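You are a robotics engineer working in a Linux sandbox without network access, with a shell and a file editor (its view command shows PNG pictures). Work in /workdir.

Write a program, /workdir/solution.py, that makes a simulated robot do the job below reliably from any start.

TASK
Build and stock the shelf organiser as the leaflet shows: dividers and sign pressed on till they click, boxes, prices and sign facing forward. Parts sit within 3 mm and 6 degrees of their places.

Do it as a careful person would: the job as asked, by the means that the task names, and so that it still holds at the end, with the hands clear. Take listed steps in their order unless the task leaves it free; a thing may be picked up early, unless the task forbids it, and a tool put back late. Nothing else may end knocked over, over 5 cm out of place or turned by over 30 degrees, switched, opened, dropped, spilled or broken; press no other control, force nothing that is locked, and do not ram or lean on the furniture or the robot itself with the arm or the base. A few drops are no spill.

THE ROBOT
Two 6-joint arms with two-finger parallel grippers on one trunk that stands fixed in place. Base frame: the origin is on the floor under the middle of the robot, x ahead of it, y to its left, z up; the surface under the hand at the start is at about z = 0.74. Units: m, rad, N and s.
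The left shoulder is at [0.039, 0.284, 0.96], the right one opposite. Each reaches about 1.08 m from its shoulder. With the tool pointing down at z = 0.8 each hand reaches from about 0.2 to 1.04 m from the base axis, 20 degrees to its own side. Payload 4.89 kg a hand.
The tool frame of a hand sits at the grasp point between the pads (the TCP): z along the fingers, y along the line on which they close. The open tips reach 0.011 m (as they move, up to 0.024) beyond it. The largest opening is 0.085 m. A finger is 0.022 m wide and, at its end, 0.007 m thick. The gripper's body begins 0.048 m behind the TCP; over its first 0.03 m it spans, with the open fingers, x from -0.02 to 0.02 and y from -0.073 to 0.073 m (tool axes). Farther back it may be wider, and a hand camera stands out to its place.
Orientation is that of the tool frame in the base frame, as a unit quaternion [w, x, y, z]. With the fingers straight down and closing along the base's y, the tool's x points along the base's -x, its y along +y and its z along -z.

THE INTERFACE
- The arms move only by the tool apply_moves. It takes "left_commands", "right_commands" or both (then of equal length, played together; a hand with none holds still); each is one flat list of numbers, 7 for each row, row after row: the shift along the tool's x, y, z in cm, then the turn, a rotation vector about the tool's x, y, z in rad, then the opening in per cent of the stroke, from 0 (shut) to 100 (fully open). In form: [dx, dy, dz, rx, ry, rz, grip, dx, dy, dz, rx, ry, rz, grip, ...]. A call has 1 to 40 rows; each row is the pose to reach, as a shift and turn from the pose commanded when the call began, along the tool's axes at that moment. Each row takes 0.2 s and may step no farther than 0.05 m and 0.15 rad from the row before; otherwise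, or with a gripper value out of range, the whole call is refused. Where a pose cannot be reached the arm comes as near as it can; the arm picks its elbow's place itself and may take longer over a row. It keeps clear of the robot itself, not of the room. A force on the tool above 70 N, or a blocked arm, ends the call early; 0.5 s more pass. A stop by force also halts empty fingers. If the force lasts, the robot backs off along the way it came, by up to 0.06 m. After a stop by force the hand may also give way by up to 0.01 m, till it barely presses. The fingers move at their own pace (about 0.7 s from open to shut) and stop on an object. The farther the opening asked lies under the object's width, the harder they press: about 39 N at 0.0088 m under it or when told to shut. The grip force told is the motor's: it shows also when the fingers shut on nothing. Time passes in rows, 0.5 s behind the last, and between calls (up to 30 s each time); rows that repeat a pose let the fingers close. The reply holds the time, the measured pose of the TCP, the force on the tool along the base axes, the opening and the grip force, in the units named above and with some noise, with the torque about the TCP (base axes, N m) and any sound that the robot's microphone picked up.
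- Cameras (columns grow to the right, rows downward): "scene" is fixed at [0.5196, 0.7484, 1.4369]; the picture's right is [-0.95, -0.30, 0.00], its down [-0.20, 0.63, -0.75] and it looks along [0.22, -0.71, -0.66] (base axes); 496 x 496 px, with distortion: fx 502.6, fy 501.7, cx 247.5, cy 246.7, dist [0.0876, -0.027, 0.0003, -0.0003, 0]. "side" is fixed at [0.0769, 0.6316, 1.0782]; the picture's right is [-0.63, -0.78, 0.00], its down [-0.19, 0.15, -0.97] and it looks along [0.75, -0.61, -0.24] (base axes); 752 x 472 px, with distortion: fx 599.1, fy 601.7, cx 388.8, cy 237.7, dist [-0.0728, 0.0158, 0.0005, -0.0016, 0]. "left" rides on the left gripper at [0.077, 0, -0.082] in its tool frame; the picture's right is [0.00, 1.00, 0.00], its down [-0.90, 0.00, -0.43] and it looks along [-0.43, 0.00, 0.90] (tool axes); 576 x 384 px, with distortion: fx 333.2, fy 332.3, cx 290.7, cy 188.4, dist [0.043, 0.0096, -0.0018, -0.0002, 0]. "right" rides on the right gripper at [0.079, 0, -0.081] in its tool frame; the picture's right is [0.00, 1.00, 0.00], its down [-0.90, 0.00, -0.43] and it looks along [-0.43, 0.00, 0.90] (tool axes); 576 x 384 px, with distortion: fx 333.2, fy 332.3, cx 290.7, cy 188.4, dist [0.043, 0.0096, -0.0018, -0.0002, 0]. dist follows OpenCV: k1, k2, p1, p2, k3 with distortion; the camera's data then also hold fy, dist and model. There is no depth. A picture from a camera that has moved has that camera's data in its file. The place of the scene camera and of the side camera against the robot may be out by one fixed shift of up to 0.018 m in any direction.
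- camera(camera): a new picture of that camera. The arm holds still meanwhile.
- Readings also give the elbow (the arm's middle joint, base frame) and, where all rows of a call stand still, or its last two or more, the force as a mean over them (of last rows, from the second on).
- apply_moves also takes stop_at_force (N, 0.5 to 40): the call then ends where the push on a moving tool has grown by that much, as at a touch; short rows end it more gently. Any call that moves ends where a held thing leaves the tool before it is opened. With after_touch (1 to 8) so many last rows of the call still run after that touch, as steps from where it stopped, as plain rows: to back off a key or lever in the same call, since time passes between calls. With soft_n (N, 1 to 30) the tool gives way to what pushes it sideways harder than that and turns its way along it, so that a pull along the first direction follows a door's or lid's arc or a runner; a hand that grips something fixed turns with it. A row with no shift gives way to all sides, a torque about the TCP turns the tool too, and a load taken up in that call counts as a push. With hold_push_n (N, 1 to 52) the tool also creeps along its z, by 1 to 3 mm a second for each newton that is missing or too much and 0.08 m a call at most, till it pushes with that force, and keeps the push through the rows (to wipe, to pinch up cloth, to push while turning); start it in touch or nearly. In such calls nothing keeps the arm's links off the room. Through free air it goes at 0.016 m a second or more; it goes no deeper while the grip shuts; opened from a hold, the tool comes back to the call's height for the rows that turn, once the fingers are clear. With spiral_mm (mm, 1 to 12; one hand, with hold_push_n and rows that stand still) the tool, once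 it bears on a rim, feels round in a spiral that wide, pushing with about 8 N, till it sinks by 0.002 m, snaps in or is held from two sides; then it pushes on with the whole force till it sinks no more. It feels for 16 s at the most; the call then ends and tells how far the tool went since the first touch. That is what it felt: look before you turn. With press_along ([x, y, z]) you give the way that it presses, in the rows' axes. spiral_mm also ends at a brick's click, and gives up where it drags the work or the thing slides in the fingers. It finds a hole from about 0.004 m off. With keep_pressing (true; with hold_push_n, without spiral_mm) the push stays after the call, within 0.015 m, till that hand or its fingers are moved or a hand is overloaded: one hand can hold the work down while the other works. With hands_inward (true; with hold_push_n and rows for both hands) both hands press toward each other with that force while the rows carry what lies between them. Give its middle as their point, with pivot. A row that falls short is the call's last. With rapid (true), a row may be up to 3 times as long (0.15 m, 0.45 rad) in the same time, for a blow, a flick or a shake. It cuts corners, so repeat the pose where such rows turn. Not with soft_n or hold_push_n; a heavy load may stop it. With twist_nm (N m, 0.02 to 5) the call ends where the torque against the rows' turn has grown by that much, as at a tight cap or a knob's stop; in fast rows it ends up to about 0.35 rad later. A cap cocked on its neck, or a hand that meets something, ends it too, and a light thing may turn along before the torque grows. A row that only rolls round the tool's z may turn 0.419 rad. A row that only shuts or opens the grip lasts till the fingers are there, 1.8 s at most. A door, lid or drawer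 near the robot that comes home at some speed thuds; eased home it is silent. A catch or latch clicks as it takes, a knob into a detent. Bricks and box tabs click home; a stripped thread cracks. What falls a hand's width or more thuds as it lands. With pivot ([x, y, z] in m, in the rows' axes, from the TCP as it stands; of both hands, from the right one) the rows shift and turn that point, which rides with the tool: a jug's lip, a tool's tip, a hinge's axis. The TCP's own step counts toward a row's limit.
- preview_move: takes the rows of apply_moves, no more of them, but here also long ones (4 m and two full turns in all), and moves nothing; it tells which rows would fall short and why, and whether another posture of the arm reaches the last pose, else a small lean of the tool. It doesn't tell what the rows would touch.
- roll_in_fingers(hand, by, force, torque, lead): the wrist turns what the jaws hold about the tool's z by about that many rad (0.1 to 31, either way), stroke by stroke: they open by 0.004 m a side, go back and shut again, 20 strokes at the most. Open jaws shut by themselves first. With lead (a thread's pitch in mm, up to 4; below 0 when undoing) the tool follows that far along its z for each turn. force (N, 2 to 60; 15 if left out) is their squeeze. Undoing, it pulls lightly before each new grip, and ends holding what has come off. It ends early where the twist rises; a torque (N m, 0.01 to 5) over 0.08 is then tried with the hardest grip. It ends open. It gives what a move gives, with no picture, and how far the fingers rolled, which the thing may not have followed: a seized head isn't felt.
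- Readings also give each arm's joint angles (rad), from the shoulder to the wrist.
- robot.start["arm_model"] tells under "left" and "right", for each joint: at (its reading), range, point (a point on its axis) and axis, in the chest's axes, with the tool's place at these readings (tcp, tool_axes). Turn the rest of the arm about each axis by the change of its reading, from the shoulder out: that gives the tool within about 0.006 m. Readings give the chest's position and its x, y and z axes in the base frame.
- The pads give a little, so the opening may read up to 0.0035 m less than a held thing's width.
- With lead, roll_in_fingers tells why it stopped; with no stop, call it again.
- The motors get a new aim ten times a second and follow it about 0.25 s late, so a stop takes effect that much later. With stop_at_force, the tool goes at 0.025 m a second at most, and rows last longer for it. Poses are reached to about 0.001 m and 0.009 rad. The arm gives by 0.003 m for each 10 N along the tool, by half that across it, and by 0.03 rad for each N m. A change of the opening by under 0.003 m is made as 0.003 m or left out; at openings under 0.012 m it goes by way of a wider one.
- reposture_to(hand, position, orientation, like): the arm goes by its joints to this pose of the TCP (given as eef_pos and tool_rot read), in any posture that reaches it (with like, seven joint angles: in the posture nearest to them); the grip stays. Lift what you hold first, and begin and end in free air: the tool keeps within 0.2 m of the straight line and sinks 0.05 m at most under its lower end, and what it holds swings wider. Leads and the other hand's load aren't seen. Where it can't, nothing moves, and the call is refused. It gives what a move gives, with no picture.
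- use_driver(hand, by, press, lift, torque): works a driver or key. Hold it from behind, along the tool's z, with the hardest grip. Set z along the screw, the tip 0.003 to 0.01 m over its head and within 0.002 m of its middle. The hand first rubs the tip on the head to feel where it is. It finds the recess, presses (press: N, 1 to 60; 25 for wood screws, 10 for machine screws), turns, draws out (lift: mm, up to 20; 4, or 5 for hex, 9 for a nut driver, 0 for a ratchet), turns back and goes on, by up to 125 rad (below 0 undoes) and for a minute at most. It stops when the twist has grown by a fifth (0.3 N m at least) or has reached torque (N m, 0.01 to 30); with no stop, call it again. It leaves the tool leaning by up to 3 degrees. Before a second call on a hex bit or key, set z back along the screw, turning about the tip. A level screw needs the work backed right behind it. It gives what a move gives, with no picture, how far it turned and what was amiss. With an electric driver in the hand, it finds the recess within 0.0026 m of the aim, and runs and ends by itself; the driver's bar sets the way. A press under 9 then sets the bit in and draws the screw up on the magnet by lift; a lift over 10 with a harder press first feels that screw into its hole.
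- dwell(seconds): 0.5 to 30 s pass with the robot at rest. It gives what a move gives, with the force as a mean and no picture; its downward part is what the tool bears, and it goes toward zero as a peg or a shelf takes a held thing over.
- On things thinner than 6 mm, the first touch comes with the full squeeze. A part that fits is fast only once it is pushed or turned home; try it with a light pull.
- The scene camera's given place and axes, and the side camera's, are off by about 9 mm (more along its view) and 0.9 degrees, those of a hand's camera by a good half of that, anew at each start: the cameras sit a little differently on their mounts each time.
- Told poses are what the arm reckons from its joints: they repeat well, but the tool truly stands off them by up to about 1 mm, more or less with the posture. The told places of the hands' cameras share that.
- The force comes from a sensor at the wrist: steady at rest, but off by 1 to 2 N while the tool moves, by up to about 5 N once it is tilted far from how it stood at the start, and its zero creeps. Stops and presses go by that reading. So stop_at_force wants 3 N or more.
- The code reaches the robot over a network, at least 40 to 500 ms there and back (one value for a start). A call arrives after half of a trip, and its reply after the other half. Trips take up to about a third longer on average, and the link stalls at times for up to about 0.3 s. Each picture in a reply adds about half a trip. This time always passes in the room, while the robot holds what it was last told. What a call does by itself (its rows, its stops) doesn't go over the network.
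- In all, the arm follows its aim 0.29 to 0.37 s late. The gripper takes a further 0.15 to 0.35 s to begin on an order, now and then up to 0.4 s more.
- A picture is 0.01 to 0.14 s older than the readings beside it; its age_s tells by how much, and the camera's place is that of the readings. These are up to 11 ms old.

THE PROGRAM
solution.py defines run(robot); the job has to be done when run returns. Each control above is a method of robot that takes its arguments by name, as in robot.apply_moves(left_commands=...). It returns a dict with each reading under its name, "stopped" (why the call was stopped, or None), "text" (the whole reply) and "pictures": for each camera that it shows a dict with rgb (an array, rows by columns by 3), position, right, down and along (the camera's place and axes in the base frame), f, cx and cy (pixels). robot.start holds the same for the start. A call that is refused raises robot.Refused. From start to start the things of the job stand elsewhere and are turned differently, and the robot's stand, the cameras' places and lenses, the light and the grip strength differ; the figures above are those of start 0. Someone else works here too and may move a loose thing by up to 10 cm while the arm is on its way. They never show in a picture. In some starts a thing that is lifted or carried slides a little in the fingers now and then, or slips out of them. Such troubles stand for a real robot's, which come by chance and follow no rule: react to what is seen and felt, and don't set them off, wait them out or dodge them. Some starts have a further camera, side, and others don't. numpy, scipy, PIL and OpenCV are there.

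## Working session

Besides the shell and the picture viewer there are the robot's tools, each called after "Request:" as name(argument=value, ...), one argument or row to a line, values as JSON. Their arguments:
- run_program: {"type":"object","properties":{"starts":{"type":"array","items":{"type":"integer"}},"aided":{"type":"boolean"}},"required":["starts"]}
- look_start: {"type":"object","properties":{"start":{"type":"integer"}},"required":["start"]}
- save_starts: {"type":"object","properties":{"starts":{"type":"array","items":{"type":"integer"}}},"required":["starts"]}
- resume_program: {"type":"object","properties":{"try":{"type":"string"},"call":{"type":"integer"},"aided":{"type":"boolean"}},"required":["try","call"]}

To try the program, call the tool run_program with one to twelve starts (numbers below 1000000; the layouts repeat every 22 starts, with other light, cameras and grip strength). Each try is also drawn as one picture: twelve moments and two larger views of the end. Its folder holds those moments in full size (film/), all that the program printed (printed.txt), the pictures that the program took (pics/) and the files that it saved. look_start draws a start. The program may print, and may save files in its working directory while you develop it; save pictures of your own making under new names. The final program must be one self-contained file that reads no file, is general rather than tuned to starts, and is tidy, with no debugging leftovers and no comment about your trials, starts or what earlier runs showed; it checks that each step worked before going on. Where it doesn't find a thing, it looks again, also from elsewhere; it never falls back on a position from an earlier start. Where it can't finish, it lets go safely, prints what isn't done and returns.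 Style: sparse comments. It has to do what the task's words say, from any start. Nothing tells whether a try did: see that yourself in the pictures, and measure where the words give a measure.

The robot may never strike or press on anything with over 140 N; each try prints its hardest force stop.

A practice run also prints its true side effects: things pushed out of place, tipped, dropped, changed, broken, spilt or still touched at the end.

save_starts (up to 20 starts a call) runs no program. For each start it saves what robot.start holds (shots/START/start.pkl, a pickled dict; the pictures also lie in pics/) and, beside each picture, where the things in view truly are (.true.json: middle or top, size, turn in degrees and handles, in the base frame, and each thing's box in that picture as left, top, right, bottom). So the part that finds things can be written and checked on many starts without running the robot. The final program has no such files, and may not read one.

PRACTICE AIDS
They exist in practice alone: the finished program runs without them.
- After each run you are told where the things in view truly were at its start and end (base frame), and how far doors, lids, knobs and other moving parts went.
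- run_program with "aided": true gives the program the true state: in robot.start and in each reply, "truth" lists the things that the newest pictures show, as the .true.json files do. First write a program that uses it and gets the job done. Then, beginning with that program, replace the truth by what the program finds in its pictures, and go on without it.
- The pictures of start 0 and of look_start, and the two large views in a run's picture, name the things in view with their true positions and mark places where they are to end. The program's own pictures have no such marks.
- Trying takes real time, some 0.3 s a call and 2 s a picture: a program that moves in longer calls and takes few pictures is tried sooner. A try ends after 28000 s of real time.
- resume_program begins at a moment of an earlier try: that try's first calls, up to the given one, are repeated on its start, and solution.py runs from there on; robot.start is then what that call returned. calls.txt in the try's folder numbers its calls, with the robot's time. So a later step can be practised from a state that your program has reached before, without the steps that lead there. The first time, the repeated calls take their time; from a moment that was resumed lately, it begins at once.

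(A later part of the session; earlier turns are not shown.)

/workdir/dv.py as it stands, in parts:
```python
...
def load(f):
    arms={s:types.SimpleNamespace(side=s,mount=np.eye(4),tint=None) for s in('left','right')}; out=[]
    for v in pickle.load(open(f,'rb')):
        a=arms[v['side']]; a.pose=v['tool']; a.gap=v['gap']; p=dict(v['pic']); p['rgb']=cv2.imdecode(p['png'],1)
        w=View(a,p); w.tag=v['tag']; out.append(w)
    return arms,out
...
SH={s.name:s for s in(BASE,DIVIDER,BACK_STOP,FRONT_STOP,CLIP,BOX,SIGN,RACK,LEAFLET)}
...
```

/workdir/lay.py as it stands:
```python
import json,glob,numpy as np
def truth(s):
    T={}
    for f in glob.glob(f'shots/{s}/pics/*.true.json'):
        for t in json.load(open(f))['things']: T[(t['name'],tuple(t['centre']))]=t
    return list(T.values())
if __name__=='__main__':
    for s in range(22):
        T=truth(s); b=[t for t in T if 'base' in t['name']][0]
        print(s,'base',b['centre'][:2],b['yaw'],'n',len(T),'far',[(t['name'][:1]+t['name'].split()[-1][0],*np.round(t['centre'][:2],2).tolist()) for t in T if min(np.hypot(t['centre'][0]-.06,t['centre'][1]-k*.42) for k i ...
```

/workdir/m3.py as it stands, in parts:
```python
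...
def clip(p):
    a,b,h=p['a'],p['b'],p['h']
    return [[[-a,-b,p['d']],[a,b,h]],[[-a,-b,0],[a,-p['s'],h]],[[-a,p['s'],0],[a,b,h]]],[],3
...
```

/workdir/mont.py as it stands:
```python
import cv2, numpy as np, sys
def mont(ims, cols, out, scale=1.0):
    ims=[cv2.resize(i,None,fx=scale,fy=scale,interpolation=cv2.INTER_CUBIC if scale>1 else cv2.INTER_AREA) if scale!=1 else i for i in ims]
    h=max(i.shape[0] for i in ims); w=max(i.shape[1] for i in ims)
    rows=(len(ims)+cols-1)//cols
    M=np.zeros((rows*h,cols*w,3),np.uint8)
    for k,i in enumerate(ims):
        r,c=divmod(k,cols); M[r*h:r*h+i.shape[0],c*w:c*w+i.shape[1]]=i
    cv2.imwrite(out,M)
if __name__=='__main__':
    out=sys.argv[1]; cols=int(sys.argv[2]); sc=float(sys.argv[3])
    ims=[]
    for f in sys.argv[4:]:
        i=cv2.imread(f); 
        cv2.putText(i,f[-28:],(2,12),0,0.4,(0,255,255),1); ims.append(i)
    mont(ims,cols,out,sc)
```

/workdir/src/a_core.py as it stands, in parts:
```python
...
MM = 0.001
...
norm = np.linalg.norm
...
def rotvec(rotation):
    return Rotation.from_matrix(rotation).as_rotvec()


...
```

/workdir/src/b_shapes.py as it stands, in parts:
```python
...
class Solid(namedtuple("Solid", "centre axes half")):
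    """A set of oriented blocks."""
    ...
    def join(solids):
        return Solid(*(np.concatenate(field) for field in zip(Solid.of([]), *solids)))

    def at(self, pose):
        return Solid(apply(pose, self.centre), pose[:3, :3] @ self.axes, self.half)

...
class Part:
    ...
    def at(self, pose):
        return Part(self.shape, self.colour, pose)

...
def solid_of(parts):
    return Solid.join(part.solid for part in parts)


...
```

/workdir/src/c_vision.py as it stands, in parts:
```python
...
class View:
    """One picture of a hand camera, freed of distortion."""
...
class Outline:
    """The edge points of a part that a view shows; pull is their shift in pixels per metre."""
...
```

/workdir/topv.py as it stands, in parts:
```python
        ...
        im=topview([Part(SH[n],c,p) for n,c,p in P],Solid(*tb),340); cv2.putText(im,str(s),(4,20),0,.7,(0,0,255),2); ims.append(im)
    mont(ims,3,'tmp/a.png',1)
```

```bash
cd /workdir; grep -v '!!' runs/010_start2/printed.txt | grep -v '^left_' | cut -c1-210 | head -120; grep -o "sound[^,]*," runs/010_start2/printed.txt | sort | uniq -c; grep '!!' runs/010_start2/printed.txt | grep -o "'[a-z ]*':" | sort | uniq -c
```

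```text
=== step 0 call 56
[56 152s] leg divider [0.623 0.391 0.75 ] [('l', 'x14', [-0.0, 0.9, 0.5], [0.9, 0.62]), ('l', 'y4', [-0.0, -0.0, 1.0], [0.83, 0.2])]
[60 162s] take v25 divider [-0.1  0.  -0.7][ 0. -0.  0.] sup 0.94 hue 0.72
[63 168s] grip 0.0141 0.0142 37.1 [-1.1  0.5 -0.5]
[67 177s] hold v26 divider [-0.7 -0.4  0. ][ 0.1 -0.2  0. ] sup 0.88 hue 0.44
[69 180s] down force [-0.6  0.8 -0.6] [-0.9  0.4 -0.8]
[72 184s] left v27 divider [ 0.1  1.  -0. ][-0.   0.  -0.2] sup 0.90 hue 0.46
[72 184s] leg divider [0.899 0.621 0.764] [('l', 'y4', [-0.0, -0.0, 1.0], [0.83, 0.2])]
[75 192s] take v28 divider [0.4 0.  0. ][-0.  -0.   0.1] sup 0.89 hue 0.48
[78 198s] grip 0.0038 0.004 33.1 [ 0.5 -0.2  0.1]
[81 204s] hold v29 divider [ 0.4 -0.4 -0.2][-0.1  0.4 -0.1] sup 0.81 hue 0.50
[81 204s] base v29 base [1.1 1.4 0.1][-0.   0.  -0.1] sup 0.87 hue 0.85 0.87
[86 212s] seat force [0.1 0.  1.3] [0.4 1.1 0.9]
[87 214s] press None [ 0.2  0.4 -0. ] [-4.7  2.1 19.4] t: 214.1
[88 216s] press None [ 0.2  0.3 -0.3] [-13.1   4.   43.4] t: 216.4
[92 222s] done v30 divider [-0.2 -0.   0.3][-0.   0.  -0.1] sup 0.89 hue 0.44
=== step 1 call 92
[92 222s] leg divider [0.795 0.523 0.75 ] [('l', 'x14', [-0.0, 0.9, 0.5], [0.8, 0.6]), ('l', 'y4', [-0.0, -0.0, 1.0], [0.83, 0.11])]
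[95 228s] take v31 divider [-0.1  0.  -0.8][ 0.   0.2 -0. ] sup 0.90 hue 0.66
[98 234s] grip 0.0141 0.0142 36.7 [ 0.8 -0.1  1.5]
[101 242s] hold v32 divider [ 0.6 -0.  -0.8][-0.3  0.6  0. ] sup 0.89 hue 0.31
[103 245s] down force [0.4 0.4 0. ] [-1.3  1.2 -1. ]
[106 249s] left v33 divider [0.3 0.  0. ][ 0.   0.  -0.1] sup 0.84 hue 0.26
[106 249s] leg divider [0.8   0.6   0.764] [('l', 'y4', [-0.0, -0.0, 1.0], [0.83, 0.11])]
[109 256s] take v34 divider [ 0.1 -0.3 -0. ][-0.  -0.   0.1] sup 0.89 hue 0.38
[112 262s] grip 0.0038 0.004 33.3 [0.4 0.5 0.1]
[115 269s] hold v35 divider [-0.4 -0.2 -0.4][-0.1 -0.  -0.1] sup 0.86 hue 0.59
[115 269s] base v35 base [-1.1 -0.1 -0.8][ 0.  -0.   0.1] sup 0.79 hue 0.88 0.89
[120 277s] seat force [ 0.1 -0.5  1.6] [0.6 0.  1.3]
[121 279s] press None [ 0.5 -0.8  1.4] [-4.4  1.5 19.2] t: 279.0
[122 281s] press None [ 0.1 -0.8  0.2] [-12.1   4.4  43.4] t: 281.3
[126 287s] done v36 divider [-0.1 -0.   0.1][ 0. -0. -0.] sup 0.88 hue 0.34
=== step 2 call 126
[126 287s] leg divider [0.99  0.371 0.75 ] [('l', 'x14', [-0.0, 0.9, 0.5], [0.9, 0.48]), ('l', 'y4', [-0.0, -0.0, 1.0], [0.83, 0.03])]
[129 294s] take v37 divider [ 0.4  0.  -1.6][ 0.  -0.1 -0. ] sup 0.73 hue 0.68
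[132 300s] grip 0.0141 0.0142 36.5 [-0.1  1.3 -1.3]
[136 310s] hold v38 divider [ 1.2 -0.4 -1.8][-0.2  0.5  0. ] sup 0.90 hue 0.23
[138 313s] down force [-0.1  0.3  0.6] [-1.4  2.2 -1.4]
[141 317s] left v39 divider [-0.3  0.2  0. ][ 0.   0.  -0.3] sup 0.89 hue 0.21
[141 317s] leg divider [0.9   0.48  0.764] [('l', 'y4', [-0.0, -0.0, 1.0], [0.83, 0.03])]
[144 324s] take v40 divider [ 0.2 -0.2  0. ][-0.  -0.   0.1] sup 0.91 hue 0.33
[147 330s] grip 0.0038 0.004 32.7 [0.1 0.3 0.3]
[150 336s] hold v41 divider [-0.8 -0.5 -0.3][-0.1  0.  -0.1] sup 0.82 hue 0.48
[150 336s] base v41 base [0.2 0.1 0. ][ 0. -0.  0.] sup 0.80 hue 0.89 0.87
[155 344s] seat force [0.2 0.  0.7] [ 0.5 -0.6  0.3]
[156 347s] press None [ 0.1  0.  -0.5] [-5.   2.  19.2] t: 346.6
[157 349s] press None [ 0.  -0.1 -0.6] [-12.2   5.5  43.5] t: 348.9
[161 354s] done v42 divider [-0.1  0.   0.1][ 0.  -0.   0.1] sup 0.92 hue 0.29
=== step 3 call 161
[161 354s] leg divider [1.049 0.255 0.75 ] [('l', 'x14', [-0.0, 0.9, -0.5], [0.9, 0.56]), ('l', 'x14', [-0.0, 0.9, 0.5], [0.7, 0.6]), ('l', 'y4', [0.3, -0.0, 1.0], [0.83, -0.06])]
[164 361s] take v43 divider [-0.2  0.   0.8][-0.   0.1 -0. ] sup 0.78 hue 0.73
[167 367s] grip 0.0141 0.0142 36.9 [ 0.9 -1.2  1. ]
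[170 372s] hold v44 divider [-1.1 -0.1  0.7][ 0.  -0.1 -0.1] sup 0.82 hue 0.75
[172 375s] down force [-2.  -0.2 -0. ] [ 0.7 -0.5  1.6]
[175 378s] left v45 divider [ 1.8  0.  -0.7][ 0.   0.2 -0. ] sup 0.81 hue 0.80
[175 378s] leg divider [0.898 0.579 0.75 ] [('l', 'x14', [-0.0, 0.9, 0.5], [0.7, 0.6]), ('l', 'y4', [0.3, -0.0, 1.0], [0.83, -0.06])]
[178 384s] take v46 divider [-0.1  0.  -1. ][-0. -0. -0.] sup 0.96 hue 0.79
[181 390s] grip 0.0141 0.0142 36.9 [ 0.2  1.7 -1.1]
[184 398s] hold v47 divider [ 0.3 -0.  -0.1][-0.3  2.8  0.3] sup 0.87 hue 0.66
[186 400s] down force [ 0.1 -0.7  1. ] [-0.7 -0.3  0.4]
[189 404s] left v48 divider [-0.8 -3.2  0. ][ 0.   0.  -0.9] sup 0.84 hue 0.63
[189 404s] leg divider [0.703 0.599 0.764] [('l', 'y4', [0.3, -0.0, 1.0], [0.83, -0.06])]
[192 412s] take v49 divider [ 1.   2.4 -0. ][ 0.  -0.   1.6] sup 0.89 hue 0.67
[195 417s] grip 0.0038 0.004 33.0 [ 0.   0.7 -0.6]
[199 430s] hold v50 divider [ 0.3 -0.7  0.2][-0.1 -0.1 -0.1] sup 0.74 hue 0.87
[199 430s] base v50 base [-0.9 -0.8  0. ][0.  0.  0.2] sup 0.49 hue 0.73 0.90
[204 438s] seat force [-0.2  0.3  0.7] [ 0.  -0.9  0. ]
[205 440s] press None [-0.4  0.2 -0.8] [-4.5  2.1 18.6] t: 440.2
[206 442s] press None [-0.6  0.2 -1.2] [-12.8   7.3  44.1] t: 442.5
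[210 448s] done v51 divider [ 0.  -0.   0.4][ 0. -0. -0.] sup 0.86 hue 0.56
=== step 4 call 210
[210 448s] leg back stop [0.794 0.323 0.787] [('l', 'y5', [-0.0, -0.0, 1.0], [0.88, 0.15])]
[214 460s] take v52 back stop [ 0.1  0.2 -0. ][ 2.4 -0.  -0.8] sup 0.80 hue 0.71
[217 466s] grip 0.0048 0.005 34.4 [-0.9  0.7  0.5]
[221 476s] hold v53 back stop [ 0.7 -0.5  0.6][-0.1  0.7 -0.1] sup 0.82 hue 0.86
[221 476s] base v53 base [ 0.8  0.1 -0.3][ 0.   0.  -0.1] sup 0.72 hue 0.85 0.89
[226 485s] seat None [-0.2  0.1 -1.8] [ 0.2 -0.2  3.2]
[229 488s] done v54 back stop [-2.3  0.2  1.1][ 0.  -0.  -0.1] sup 0.81 hue 0.90
=== step 5 call 229
[229 488s] leg back stop [0.749 0.322 0.787] [('l', 'y5', [-0.3, -0.0, 1.0], [0.88, 0.07])]
[233 497s] take v55 back stop [-0.1  0.2 -0. ][ 2.6 -0.  -0.7] sup 0.84 hue 0.67
[236 503s] grip 0.0048 0.005 34.0 [ 0.9 -0.1  1.1]
[240 516s] hold v56 back stop [-0.1 -0.6 -0.6][-0.  -0.8 -0.2] sup 0.79 hue 0.90
[240 516s] base v56 base [0.1 0.  0.2][-0.  -0.   0.1] sup 0.80 hue 0.86 0.92
[245 526s] seat force [ 0.2  0.5 -0.9] [-0.6  1.1  0.5]
[248 530s] done v57 back stop [-0.1  0.5 -0.4][ 0.  -0.   0.5] sup 0.82 hue 0.82
=== step 6 call 248
[248 530s] leg back stop [0.704 0.32  0.787] [('l', 'y5', [0.5, -0.0, 0.9], [0.88, -0.02])]
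[252 538s] take v58 back stop [ 0.4 -0.4 -0. ][ 2.2  0.  -0.7] sup 0.88 hue 0.83
[255 544s] grip 0.0048 0.005 34.1 [-0.8  1.5 -0.9]
[258 554s] hold v59 back stop [ 0.9  0.1 -0. ][-0.2  0.3 -0.1] sup 0.65 hue 0.53
[258 554s] base v59 base [-0.5  0.4  0.1][-0.  -0.  -0.1] sup 0.88 hue 0.48 0.88
[263 563s] seat force [0.2 0.  0.1] [-0.7  1.3  0.1]
[266 566s] done v60 back stop [ 0.7 -0.3 -1.8][ 0.   0.  -0.2] sup 0.69 hue 0.77
=== step 7 call 266
[266 566s] leg front stop [0.792 0.427 0.776] [('l', 'y5', [-0.0, -0.0, 1.0], [0.77, 0.16])]
[269 572s] take v61 front stop [-0.6  0.5 -0. ][-0.1  0.  -0.3] sup 0.82 hue 0.37
[272 578s] grip 0.0048 0.005 34.3 [0.  0.4 1.2]
[276 588s] hold v62 front stop [ 1.9 -0.5  0.2][0.2 2.  0.1] sup 0.71 hue 0.66
[276 588s] base v62 base [ 0.3 -0.2 -0. ][ 0.  -0.   0.1] sup 0.49 hue 0.92 0.95
[281 595s] seat force [ 0.  -0.1 45.6] [-0.2  0.4  2.1]
[284 598s] done v63 front stop [ 1.1 -1.5  0.7][-0.  0. -1.] sup 0.82 hue 0.07
=== step 8 call 284
[284 598s] leg front stop [0.747 0.426 0.776] [('l', 'y5', [-0.0, -0.0, 1.0], [0.77, 0.07])]
[288 607s] take v64 front stop [-0.7  0.6 -0. ][-0.1 -0.  -0.5] sup 0.79 hue 0.41
[291 613s] grip 0.0048 0.005 33.7 [0.3 0.  1.3]
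[295 622s] hold v65 front stop [ 1.5 -0.6 -1.2][0.1 1.4 0.3] sup 0.82 hue 0.70
[295 622s] base v65 base [-0.1  0.  -0. ][ 0.  -0.   0.1] sup 0.80 hue 0.88 0.87
[300 630s] seat force [ 0.2 -0.5 48.6] [-0.2  1.2  1.9]
[303 633s] done v66 front stop [ 0.2 -0.9 -0.4][-0.  -0.  -0.3] sup 0.91 hue 0.18
=== step 9 call 303
[303 633s] leg front stop [0.702 0.424 0.776] [('l', 'y5', [-0.0, -0.0, 1.0], [0.77, -0.02])]
[307 642s] take v67 front stop [ 0.5  0.6 -0. ][ 0.1  0.  -0.4] sup 0.79 hue 0.45
[310 648s] grip 0.0048 0.005 34.2 [ 0.5 -0.7  0.3]
[314 658s] hold v68 front stop [ 1.3 -0.6 -1.2][0.  0.9 0.2] sup 0.76 hue 0.72
[314 658s] base v68 base [ 0.1 -0.4  0. ][ 0.  -0.   0.1] sup 0.75 hue 0.89 0.90
[319 665s] seat force [ 0.   1.  45.6] [0.2 2.3 0.9]
[322 669s] done v69 front stop [-0.6 -0.3  0.7][ 0.  -0.  -0.1] sup 0.76 hue 0.45
=== step 10 call 322
[322 669s] leg pink price clip [ 0.741 -0.255  0.758] [('r', 'x52', [-0.0, 0.7, 0.7], [0.66, -0.24]), ('l', 'y14', [-0.3, -0.0, 1.0], [0.77, 0.15])]
      9 'heard':
    174 'stops so far':
    109 'taken':
```

View /workdir/runs/010_start2/film.png

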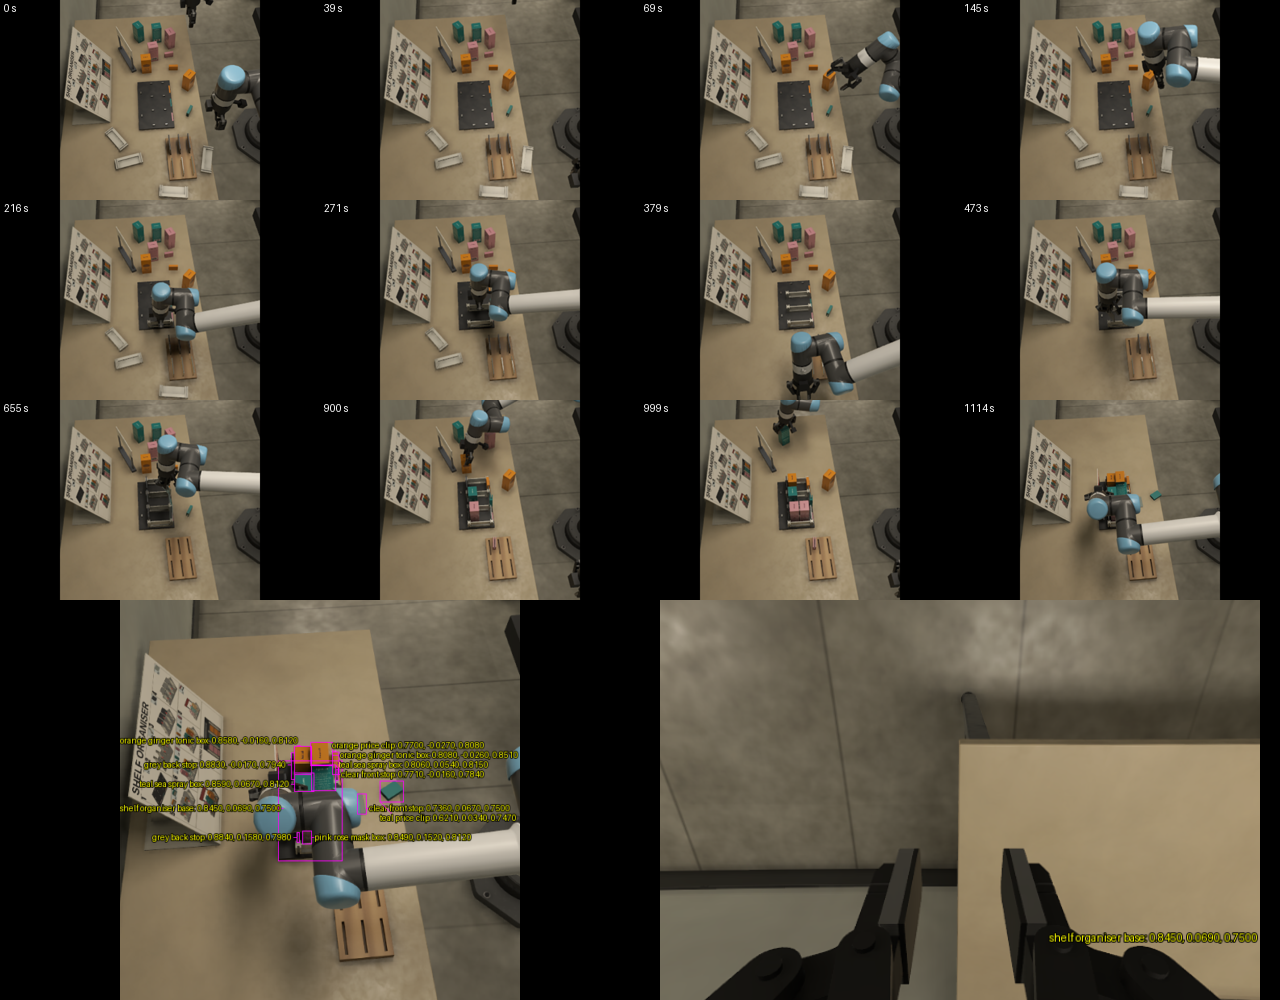

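```bash
cd /workdir && grep -v '!!' runs/010_start2/printed.txt | grep -v '^left_\|^right_' | cut -c1-170 | sed -n '120,215p'; grep 'heard' runs/010_start2/printed.txt | sed -E "s/\"(left|right) joints[^]]*\], //" | cut -c1-200; grep -o "'stops so far': '[^']*'" runs/010_start2/printed.txt | uniq -c;  grep '!!' runs/010_start2/printed.txt | grep -v 'None$' | grep -v 'changed by as much' | cut -c1-400
```

```text
[322 669s] leg pink price clip [ 0.741 -0.255  0.758] [('r', 'x52', [-0.0, 0.7, 0.7], [0.66, -0.24]), ('l', 'y14', [-0.3, -0.0, 1.0], [0.77, 0.15])]
[326 682s] take v70 pink price clip [-1.4 -0.9 -0. ][-0.  -0.   0.1] sup 0.81 hue 0.97
[329 688s] grip 0.0518 0.052 36.4 [0.6 2.3 1. ]
[332 692s] hold v71 pink price clip [-1.3  0.1  4.1][ 0.1 -0.8 -0.1] sup 0.81 hue 0.87
[334 696s] down None [-1.2  0.6 -3.8] [0.8 1.4 3.7]
[337 699s] left v72 pink price clip [-2.   0.4 -0. ][ 0.  -0.   0.4] sup 0.90 hue 0.97
[337 699s] leg pink price clip [ 0.659 -0.239  0.758] [('l', 'y14', [-0.3, -0.0, 1.0], [0.77, 0.15])]
[341 713s] take v73 pink price clip [2.4 0.7 0. ][-0.  -0.   0.1] sup 0.91 hue 0.96
[344 719s] grip 0.0141 0.014 36.4 [-0.6  0.5  0.5]
[347 725s] hold v74 pink price clip [ 0.3 -0.6 -3.2][ 0.2  1.6 -0. ] sup 0.42 hue 0.90
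[347 725s] base v74 base [-0.6  0.6 -0.3][ 0.  -0.   0.2] sup 0.69 hue 0.88 0.88
[352 732s] seat stopped in row 2 (left hand): the force on the tool passed its limit at 81 N (the readings are from after the stop); the commanded pose is now the measure
[353 735s] press None [ 3.7  7.9 47.8] [-1.4  6.4 19.7] t: 734.7
[354 737s] press None [ 5.6  9.6 46.2] [-1.5 11.  43.5] t: 737.0
[358 742s] done v75 pink price clip [ 1.1 -0.5  4.4][0.  0.  0.5] sup 0.60 hue 0.38
=== step 11 call 358
[358 742s] leg teal price clip [0.67  0.131 0.758] [('l', 'y14', [-0.0, -0.0, 1.0], [0.77, 0.07])]
[361 749s] take v76 teal price clip [ 0.8 -0.4 -0. ][ 0.   0.  -0.1] sup 0.94 hue 0.89
[364 755s] grip 0.0141 0.014 36.5 [0.3 0.5 0.8]
[367 764s] hold v77 teal price clip [ 3.1 -0.6  3.7][ 0.  -0.2 -0.1] sup 0.39 hue 0.70
[367 764s] base v77 base [-1.8 -0.9  1.2][-0.  -0.  -0.1] sup 0.30 hue 0.93 0.81
[372 770s] seat force [ 0.9  2.7 35.5] [-0.3  2.1  7.1]
[373 772s] press None [ 1.3  3.4 34.9] [-0.3  6.6 19. ] t: 772.4
[374 775s] press None [ 3.2  6.8 28.9] [-1.6 15.3 41.2] t: 774.7
[378 781s] done v78 teal price clip [-2.8 -1.   1. ][-0.  -0.  -0.3] sup 0.46 hue 0.42
=== step 12 call 378
[378 781s] leg orange price clip [ 0.724 -0.157  0.758] [('r', 'y14', [-0.0, -0.0, 1.0], [0.77, -0.02])]
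[382 794s] take v79 orange price clip [-0.8  0.6 -0. ][-0.  -0.   0.1] sup 0.95 hue 0.97
[385 799s] grip 0.0141 0.014 36.5 [ 0.  -0.2  0.3]
[388 806s] hold v80 orange price clip [-3.   0.7 -1.1][ 0.1 -1.1  0. ] sup 0.84 hue 0.94
[388 806s] base v80 base [ 0.6  0.1 -1.7][0.  0.  0.4] sup 0.72 hue 0.85 0.72
[393 815s] seat force [-0.4  0.1  0.3] [-0.5 -0.2  1.1]
[396 818s] done v81 orange price clip [ 1.3 -0.2 -1. ][-0.   0.  -0.1] sup 0.88 hue 0.90
=== step 13 call 396
[396 818s] leg pink box [ 0.835 -0.246  0.8  ] [('r', 'x54', [-0.0, -0.5, 0.9], [0.85, 0.15])]
[399 824s] take v82 pink box [ 1.2  0.  -0. ][-0.   0.   0.2] sup 0.83 hue 0.75
[402 830s] grip 0.0538 0.054 8.5 [-0.9 -0.6  0.7]
[406 843s] hold v83 pink box [ 2.   1.  -2.1][-0.1  0.1  0.1] sup 0.64 hue 0.83
[406 843s] base v83 base [ 0.8  0.8 -0.3][-0.   0.  -0.3] sup 0.63 hue 0.96 0.82
[412 853s] seat None [ 0.1 -0.3  0.8] [-0.6  0.7  3.5]
[415 857s] done v84 pink box [ 0.6 -0.1 -1.1][-0.   0.  -0.3] sup 0.84 hue 0.96
=== step 14 call 415
[415 857s] leg teal box [ 0.804 -0.389  0.8  ] [('r', 'x54', [-0.0, -0.3, 1.0], [0.85, 0.07])]
[418 864s] take v85 teal box [-0.9 -0.6 -0. ][ 0.  -0.  -0.1] sup 0.76 hue 0.99
[421 869s] grip 0.0538 0.054 7.5 [-0.6 -0.4  0.9]
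[424 877s] hold v86 teal box [-0.9  0.  -0.2][ 0.2 -0.3 -0.1] sup 0.80 hue 0.98
[424 877s] base v86 base [ 0.1  1.  -0.4][-0.   0.  -0.2] sup 0.00 hue 0.87 0.82
[430 887s] seat force [ 0.2 -0.6 -0.1] [-0.2 -0.1  0.5]
[433 891s] done v87 teal box [-0.3  0.   0.6][ 0.  -0.  -0.2] sup 0.90 hue 0.99
=== step 15 call 433
[433 891s] leg orange box [ 0.879 -0.162  0.8  ] [('r', 'y44', [0.3, -0.0, 1.0], [0.86, -0.02])]
[436 896s] take v88 orange box [ 0.3 -0.6 -0. ][ 0.  -0.   0.8] sup 0.86 hue 0.99
[439 901s] grip 0.0435 0.044 7.8 [-0.5 -0.6  0.3]
[442 908s] hold v89 orange box [ 1.   0.2 -2.3][ 0.1 -0.6  0.1] sup 0.63 hue 0.99
[442 908s] base v89 base [-1.8 -2.1  0.9][0. 0. 0.] sup 0.73 hue 0.94 0.73
[448 919s] seat force [-0.6 -0.   3. ] [-0.4 -0.9  0.8]
[451 922s] done v90 orange box [-1.5 -1.5 -0.6][0.  0.  0.5] sup 0.88 hue 0.87
=== step 16 call 451
[451 922s] leg pink box [ 0.728 -0.34   0.8  ] [('r', 'x54', [-0.0, -0.5, 0.9], [0.8, 0.15])]
[454 928s] take v91 pink box [ 0.1  0.1 -0. ][-0.  -0.  -0.5] sup 0.48 hue 0.67
[457 934s] grip 0.0538 0.054 6.8 [ 1.1 -0.1  2.2]
[461 944s] hold v92 pink box [ 0.7  0.7 -1.4][ 0.2 -0.1 -0.3] sup 0.81 hue 0.85
[461 944s] base v92 base [-0.  -0.4  0.6][-0.   0.   0.4] sup 0.81 hue 0.71 0.84
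[467 956s] seat force [ 1.  -0.6  1.1] [-0.6  0.5  0.3]
[470 959s] done v93 pink box [ 1.8  1.3 -2.5][-0.   0.  -0.3] sup 0.79 hue 0.96
=== step 17 call 470
[470 959s] leg teal box [ 0.913 -0.404  0.8  ] [('r', 'y44', [-0.0, -0.0, 1.0], [0.88, -0.38]), ('r', 'x54', [-0.0, -0.3, 1.0], [0.8, 0.07])]
[474 971s] take v94 teal box [ 0.6  1.  -0. ][ 0.  -0.   0.2] sup 0.92 hue 0.92
[477 977s] grip 0.0435 0.044 7.3 [-0.4 -0.5  0.7]
[480 982s] hold v95 teal box [-0.5  0.4  1.1][0.7 0.4 0.2] sup 0.91 hue 0.98
[482 986s] down force [ 0.   0.4 -1.1] [ 0.6 -0.7  0.1]
[485 989s] left v96 teal box [ 0.5  0.1 -0. ][0.  0.  0.2] sup 0.92 hue 0.95
[485 989s] leg teal box [ 0.88 -0.38  0.8 ] [('r', 'x54', [-0.0, -0.3, 1.0], [0.8, 0.07])]
[488 995s] take v97 teal box [-0.7  0.1 -0. ][ 0.   0.  -0.2] sup 0.88 hue 0.98
[491 1000s] grip 0.0538 0.054 7.2 [0.1 0.  0.6]
[494 1007s] hold v98 teal box [ 7.8  0.  -5.5][-0.1  4.1  0. ] sup 0.40 hue 0.85
[494 1007s] base v98 base [-0.7 -0.1 -0.1][ 0.  -0.  -0.2] sup 0.82 hue 0.63 0.82
[500 1016s] seat force [-0.7 -0.2 47. ] [ 2.1 -0.1 -0.2]
[503 1020s] done v99 teal box [1.3 2.6 3.3][-0.   0.  -0.2] sup 0.52 hue 0.80
=== step 18 call 503
[503 1020s] leg orange box [ 0.657 -0.033  0.8  ] [('r', 'x54', [-0.0, -0.0, 1.0], [0.8, -0.01])]
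[506 1024s] take v100 orange box [-0.7 -1.7 -0. ][ 0.  -0.   0.6] sup 0.84 hue 0.96
[509 1030s] grip 0.0538 0.054 7.7 [ 0.4 -0.5  1.1]
[512 1035s] hold v101 orange box [ 5.1 -0.2  3.9][ 0.1  5.2 -0. ] sup 0.36 hue 0.92
[512 1035s] base v101 base [1.5 0.4 0.1][0.  0.  0.2] sup 0.71 hue 0.46 0.71
[518 1044s] seat force [-6.4 -1.5 77.5] [-0.2 -2.9 -0.5]
[521 1047s] done v102 orange box [ 4.3 -2.5  0.3][0.  0.  0.3] sup 0.25 hue 0.88
=== step 19 call 521
[521 1047s] leg sign [ 0.989 -0.247  0.83 ] [('r', 'x14', [-0.0, -0.6, 0.8], [0.76, -0.28]), ('l', 'y4', [-0.7, -0.0, 0.7], [0.92, 0.07])]
[524 1052s] take v103 sign [-0.5 -1.1 -0. ][0.  0.  0.1] sup 0.93 hue 0.67
[527 1058s] grip 0.0141 0.0135 36.8 [-1.3  0.3  0.2]
[530 1063s] hold v104 sign [-1.   0.4 -2.3][ 0.  -0.8 -0.3] sup 0.89 hue 0.93
[532 1066s] down force [-0.3  3.3 -1. ] [-0.8  0.3  0.3]
[535 1069s] left v105 sign [-2.6  0.1 -0. ][ 0.  -0.  -0.2] sup 0.93 hue 0.80
[535 1069s] leg sign [ 0.759 -0.278  0.83 ] [('l', 'y4', [-0.7, -0.0, 0.7], [0.92, 0.07])]
[539 1082s] take v106 sign [2.9 0.2 0. ][0.  0.  0.1] sup 0.84 hue 0.18
[87]   !! {'heard': 'snap'} None
[122]   !! {'heard': 'snap'} None
[156]   !! {'heard': 'snap'} None
[205]   !! {'heard': 'snap'} None
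[346]   !! {'heard': 'pop, pop'} None
[348]   !! {'heard': 'snap'} None
[366]   !! {'heard': 'pop', 'stops so far': '3, the hardest at 93 N'} None
[370]   !! {'heard': 'pop', 'stops so far': '4, the hardest at 93 N'} None
[375]   !! {'heard': 'pop', 'stops so far': '4, the hardest at 93 N'} None
      3 'stops so far': '1, the hardest at 87 N'
      3 'stops so far': '2, the hardest at 87 N'
     11 'stops so far': '3, the hardest at 93 N'
    157 'stops so far': '4, the hardest at 93 N'
[349]   !! {"left joints allow a turn about the tool's z of": [1.571, -4.538], 'stops so far': '1, the hardest at 87 N', 'stopped in row 2 (left hand)': 'the force on the tool passed its limit at 87 N (the readings are from after the stop); the commanded pose is now the measured one'} stopped in row 2 (left hand): the force on the tool passed its limit at 87 N (the readings are from after the stop
[352]   !! {"left joints allow a turn about the tool's z of": [1.571, -4.538], 'stops so far': '2, the hardest at 87 N', 'stopped in row 2 (left hand)': 'the force on the tool passed its limit at 81 N (the readings are from after the stop); the commanded pose is now the measured one'} stopped in row 2 (left hand): the force on the tool passed its limit at 81 N (the readings are from after the stop
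[355]   !! {"left joints allow a turn about the tool's z of": [1.396, -4.538], 'stops so far': '3, the hardest at 93 N', 'stopped in row 3 (left hand)': 'the force on the tool passed its limit at 93 N (the readings are from after the stop); the commanded pose is now the measured one'} stopped in row 3 (left hand): the force on the tool passed its limit at 93 N (the readings are from after the stop
[369]   !! {"left joints allow a turn about the tool's z of": [1.745, -4.363], 'stops so far': '4, the hardest at 93 N', 'stopped in row 3 (left hand)': 'the force on the tool passed its limit at 79 N (the readings are from after the stop); the commanded pose is now the measured one'} stopped in row 3 (left hand): the force on the tool passed its limit at 79 N (the readings are from after the stop
```

```bash
cd /workdir && cat >> dv.py <<'EOF'
def loadrun(d,idx=None):
    raw=pickle.load(open(f'runs/{d}/views.pkl','rb')); out={}
    for k in (range(len(raw)) if idx is None else idx):
        v=raw[k]; st=v['state']; m,t=raw[-1]['state']['arms'][v['side']][:2]
        if st['arms'][v['side']][1] is not None and k>30: m=st['arms'][v['side']][0]
        a=types.SimpleNamespace(side=v['side'],mount=m,tint=t,pose=v['tool'],gap=v['gap']); p=dict(v['pic']); p['rgb']=cv2.imdecode(p['png'],1)
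        w=View(a,p); w.parts=[]
        for n,c,pose,place in st['parts']:
            q=Part(SH[n],c,pose); q.place=place
            if pose is not None: w.parts.append(q)
        w.table=Solid(*st['table']); w.fits=[(tag,Part(SH[n],c,pose),ref) for tag,n,c,pose,ref in v.get('fits',[])]; w.n=k; out[k]=w
    return out
def rest_of(w,part,ref):
    c=[q for q in w.parts if q.shape is part.shape and q.colour==part.colour]
    me=min(c,key=lambda q:norm(q.middle-part.at(ref).middle)) if c else None
    return [q for q in w.parts if q is not me]
def delta(pose, ref, axes):
    R = axes[:3, :3]
    return f"{(R.T @ (pose[:3,3]-ref[:3,3]) / MM).round(1)}{np.degrees(R.T @ rotvec(pose[:3,:3] @ ref[:3,:3].T)).round(1)}"
np.set_printoptions(suppress=True, precision=4, linewidth=200)
EOF
cat > sv.py <<'EOF'
"""sv.py run idx cols scale [crop x0,y0,x1,y1] [raw]: green=fit, red=expected"""
from dv import *
W=loadrun(sys.argv[1],eval(sys.argv[2])); sc=float(sys.argv[4]); ims=[]
crop=eval(sys.argv[5]) if len(sys.argv)>5 else None
for k,w in W.items():
    im=cv2.resize(np.uint8((255*(w.image.clip(0,255)/255)**.8)[...,::-1]),None,fx=sc,fy=sc,interpolation=cv2.INTER_CUBIC)
    if 'raw' not in sys.argv:
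      for tag,p,ref in w.fits:
        o=solid_of(rest_of(w,p,ref))
        for q,c in(((p.at(ref),(0,0,255)),) if 'ref' in sys.argv else ())+((p,(0,255,0)),):
            for u in Outline(q,w,o).pixels: cv2.circle(im,tuple(np.round((u+.5)*sc-.5).astype(int)),1 if sc>1.2 else 0,c,-1)
    if crop: im=im[int(crop[1]*sc):int(crop[3]*sc),int(crop[0]*sc):int(crop[2]*sc)].copy()
    cv2.putText(im,f"{k} "+' '.join(f[0] for f in w.fits),(2,16),0,.6,(0,255,255),2); ims.append(im)
mont(ims,int(sys.argv[3]),'tmp/a.png')
EOF
python3 sv.py 010_start2 '[61,62,53,54,63,68]' 3 1.5 '(110,0,470,384)' ref
```

```text
(no output)
```

View /workdir/tmp/a.png

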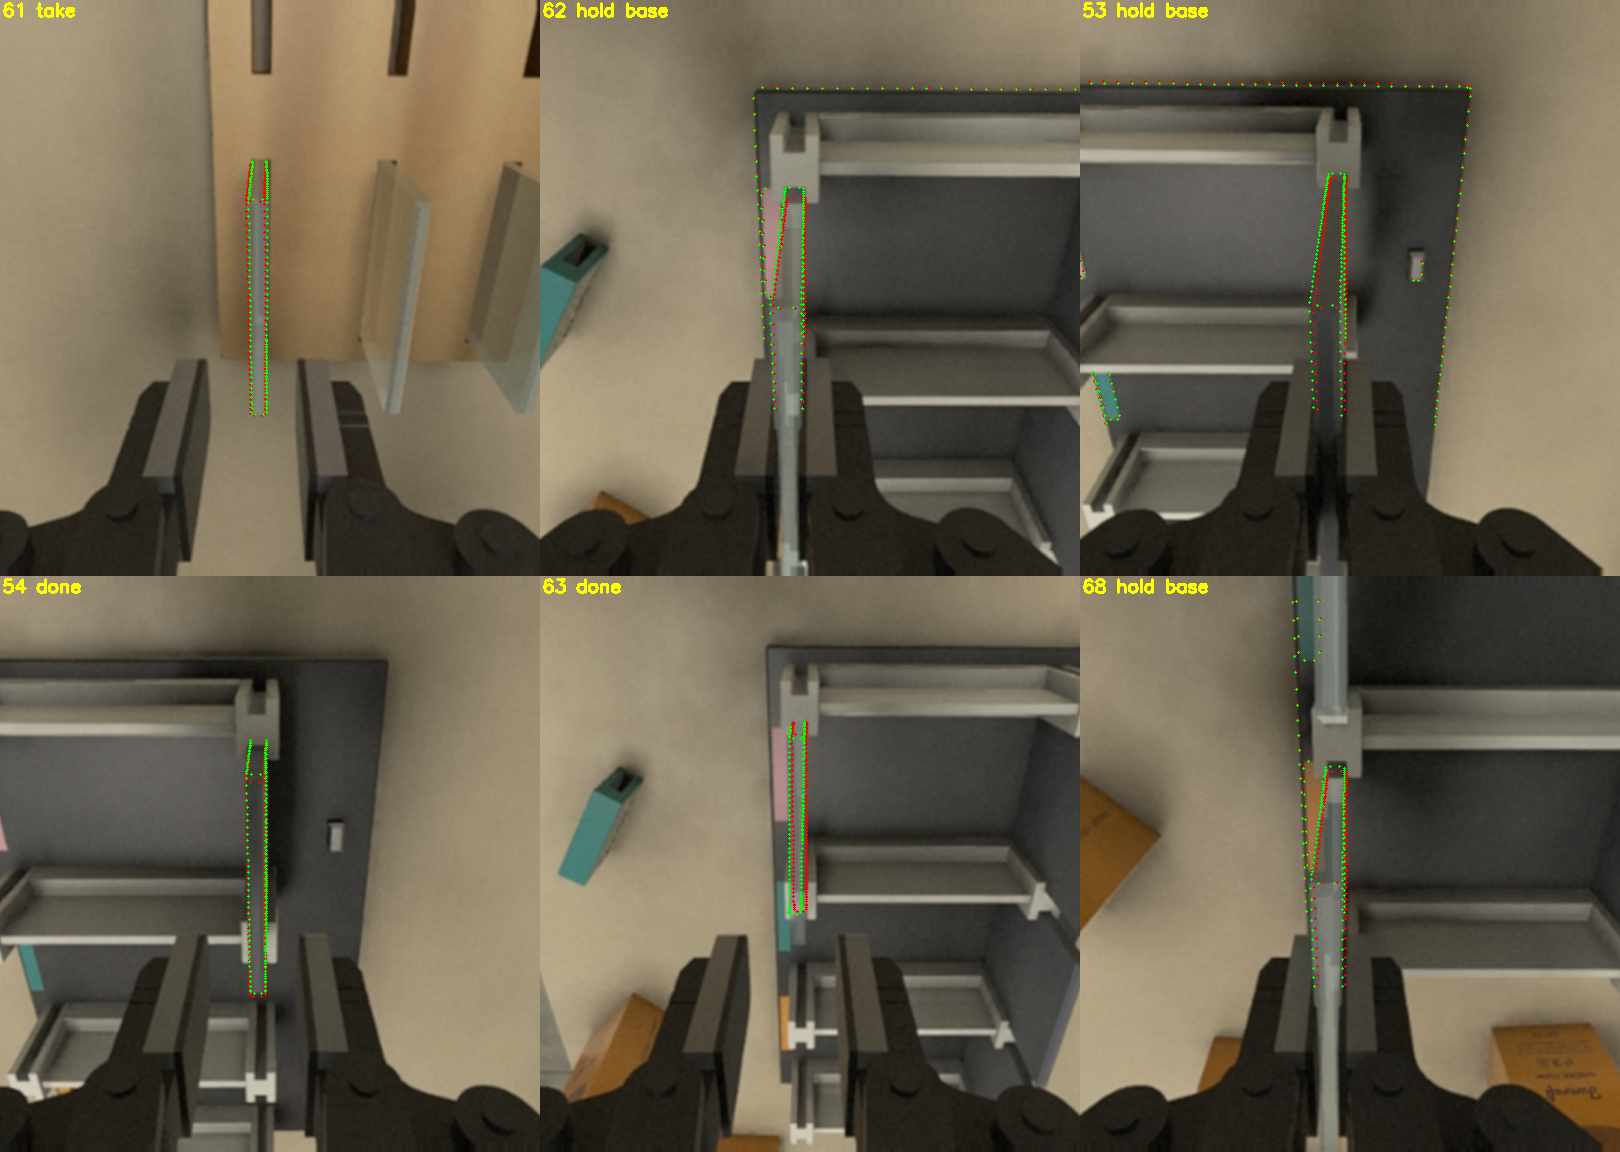

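```bash
cd /workdir && python3 sv.py 010_start2 '[83,86,89,98,101,71,74,77,80]' 3 1.2 '(70,0,510,384)' ref
```

```text
(no output)
```

View /workdir/tmp/a.png

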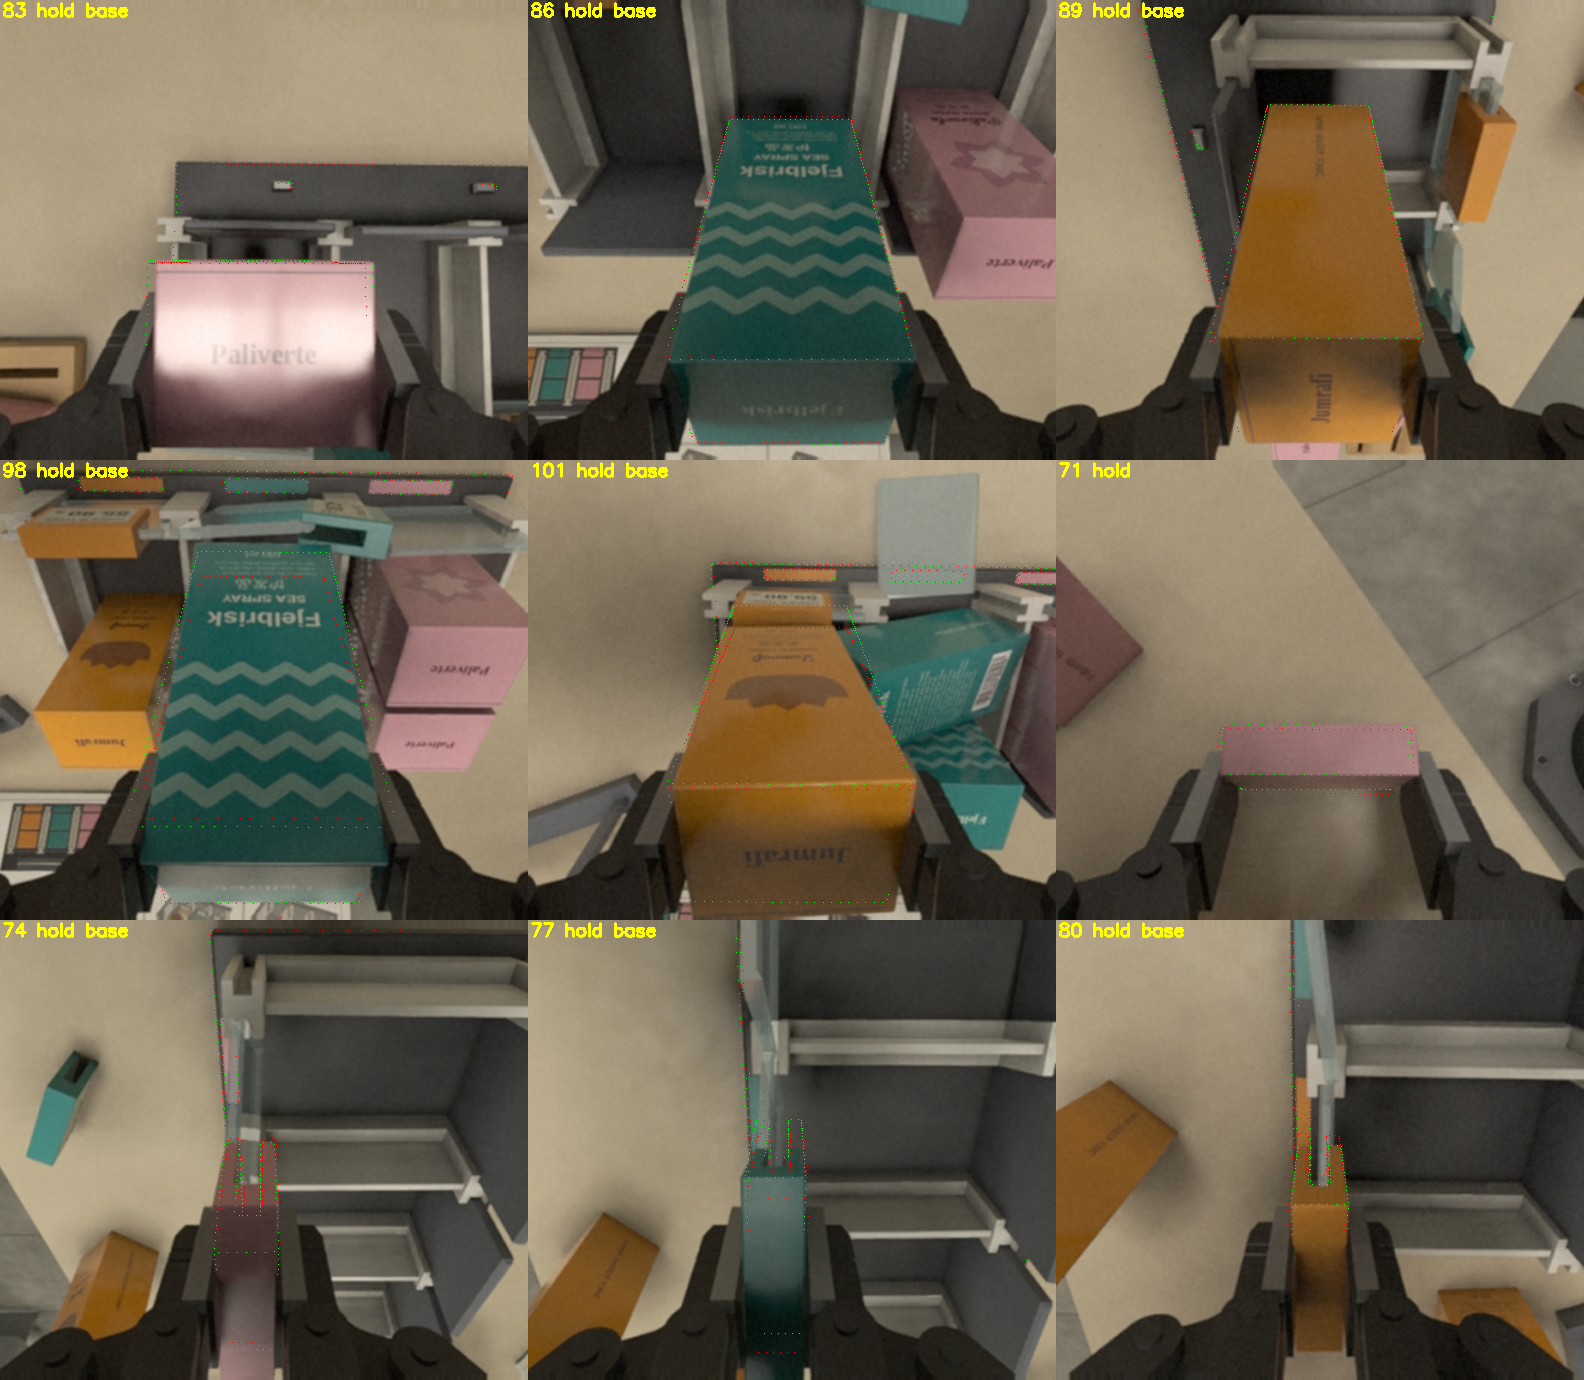

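```bash
cd /workdir && grep -v '!!' runs/010_start2/printed.txt | grep -v '^left_\|^right_' | cut -c1-170 | sed -n '216,224p'; python3 sv.py 010_start2 '[106,107,108,47]' 2 1.3 '(0,0,576,384)' ref
```

```text
[542 1088s] grip 0.0038 0.004 33.6 [-0.9  2.2 -0.3]
[545 1096s] hold v107 sign [ 0.3 -0.7 -0. ][ 0.   0.2 -0.2] sup 0.81 hue 0.21
[545 1096s] base v107 base [0. 0. 0.][0. 0. 0.] sup 0.00 hue 0.00 0.00
[550 1103s] seat force [0.5 0.2 8.3] [-1.2  3.6  0.1]
[551 1106s] press None [0.5 0.2 8.2] [-1.5  2.6 18.6] t: 1105.5
[552 1108s] press None [0.2 0.5 7.6] [-2.6  1.8 43.6] t: 1107.8
[556 1114s] done v108 sign [0.5 0.7 1.3][0.  0.  0.2] sup 0.40 hue 0.33
Traceback (most recent call last):
  File "solution.py", line 1408, in run
```

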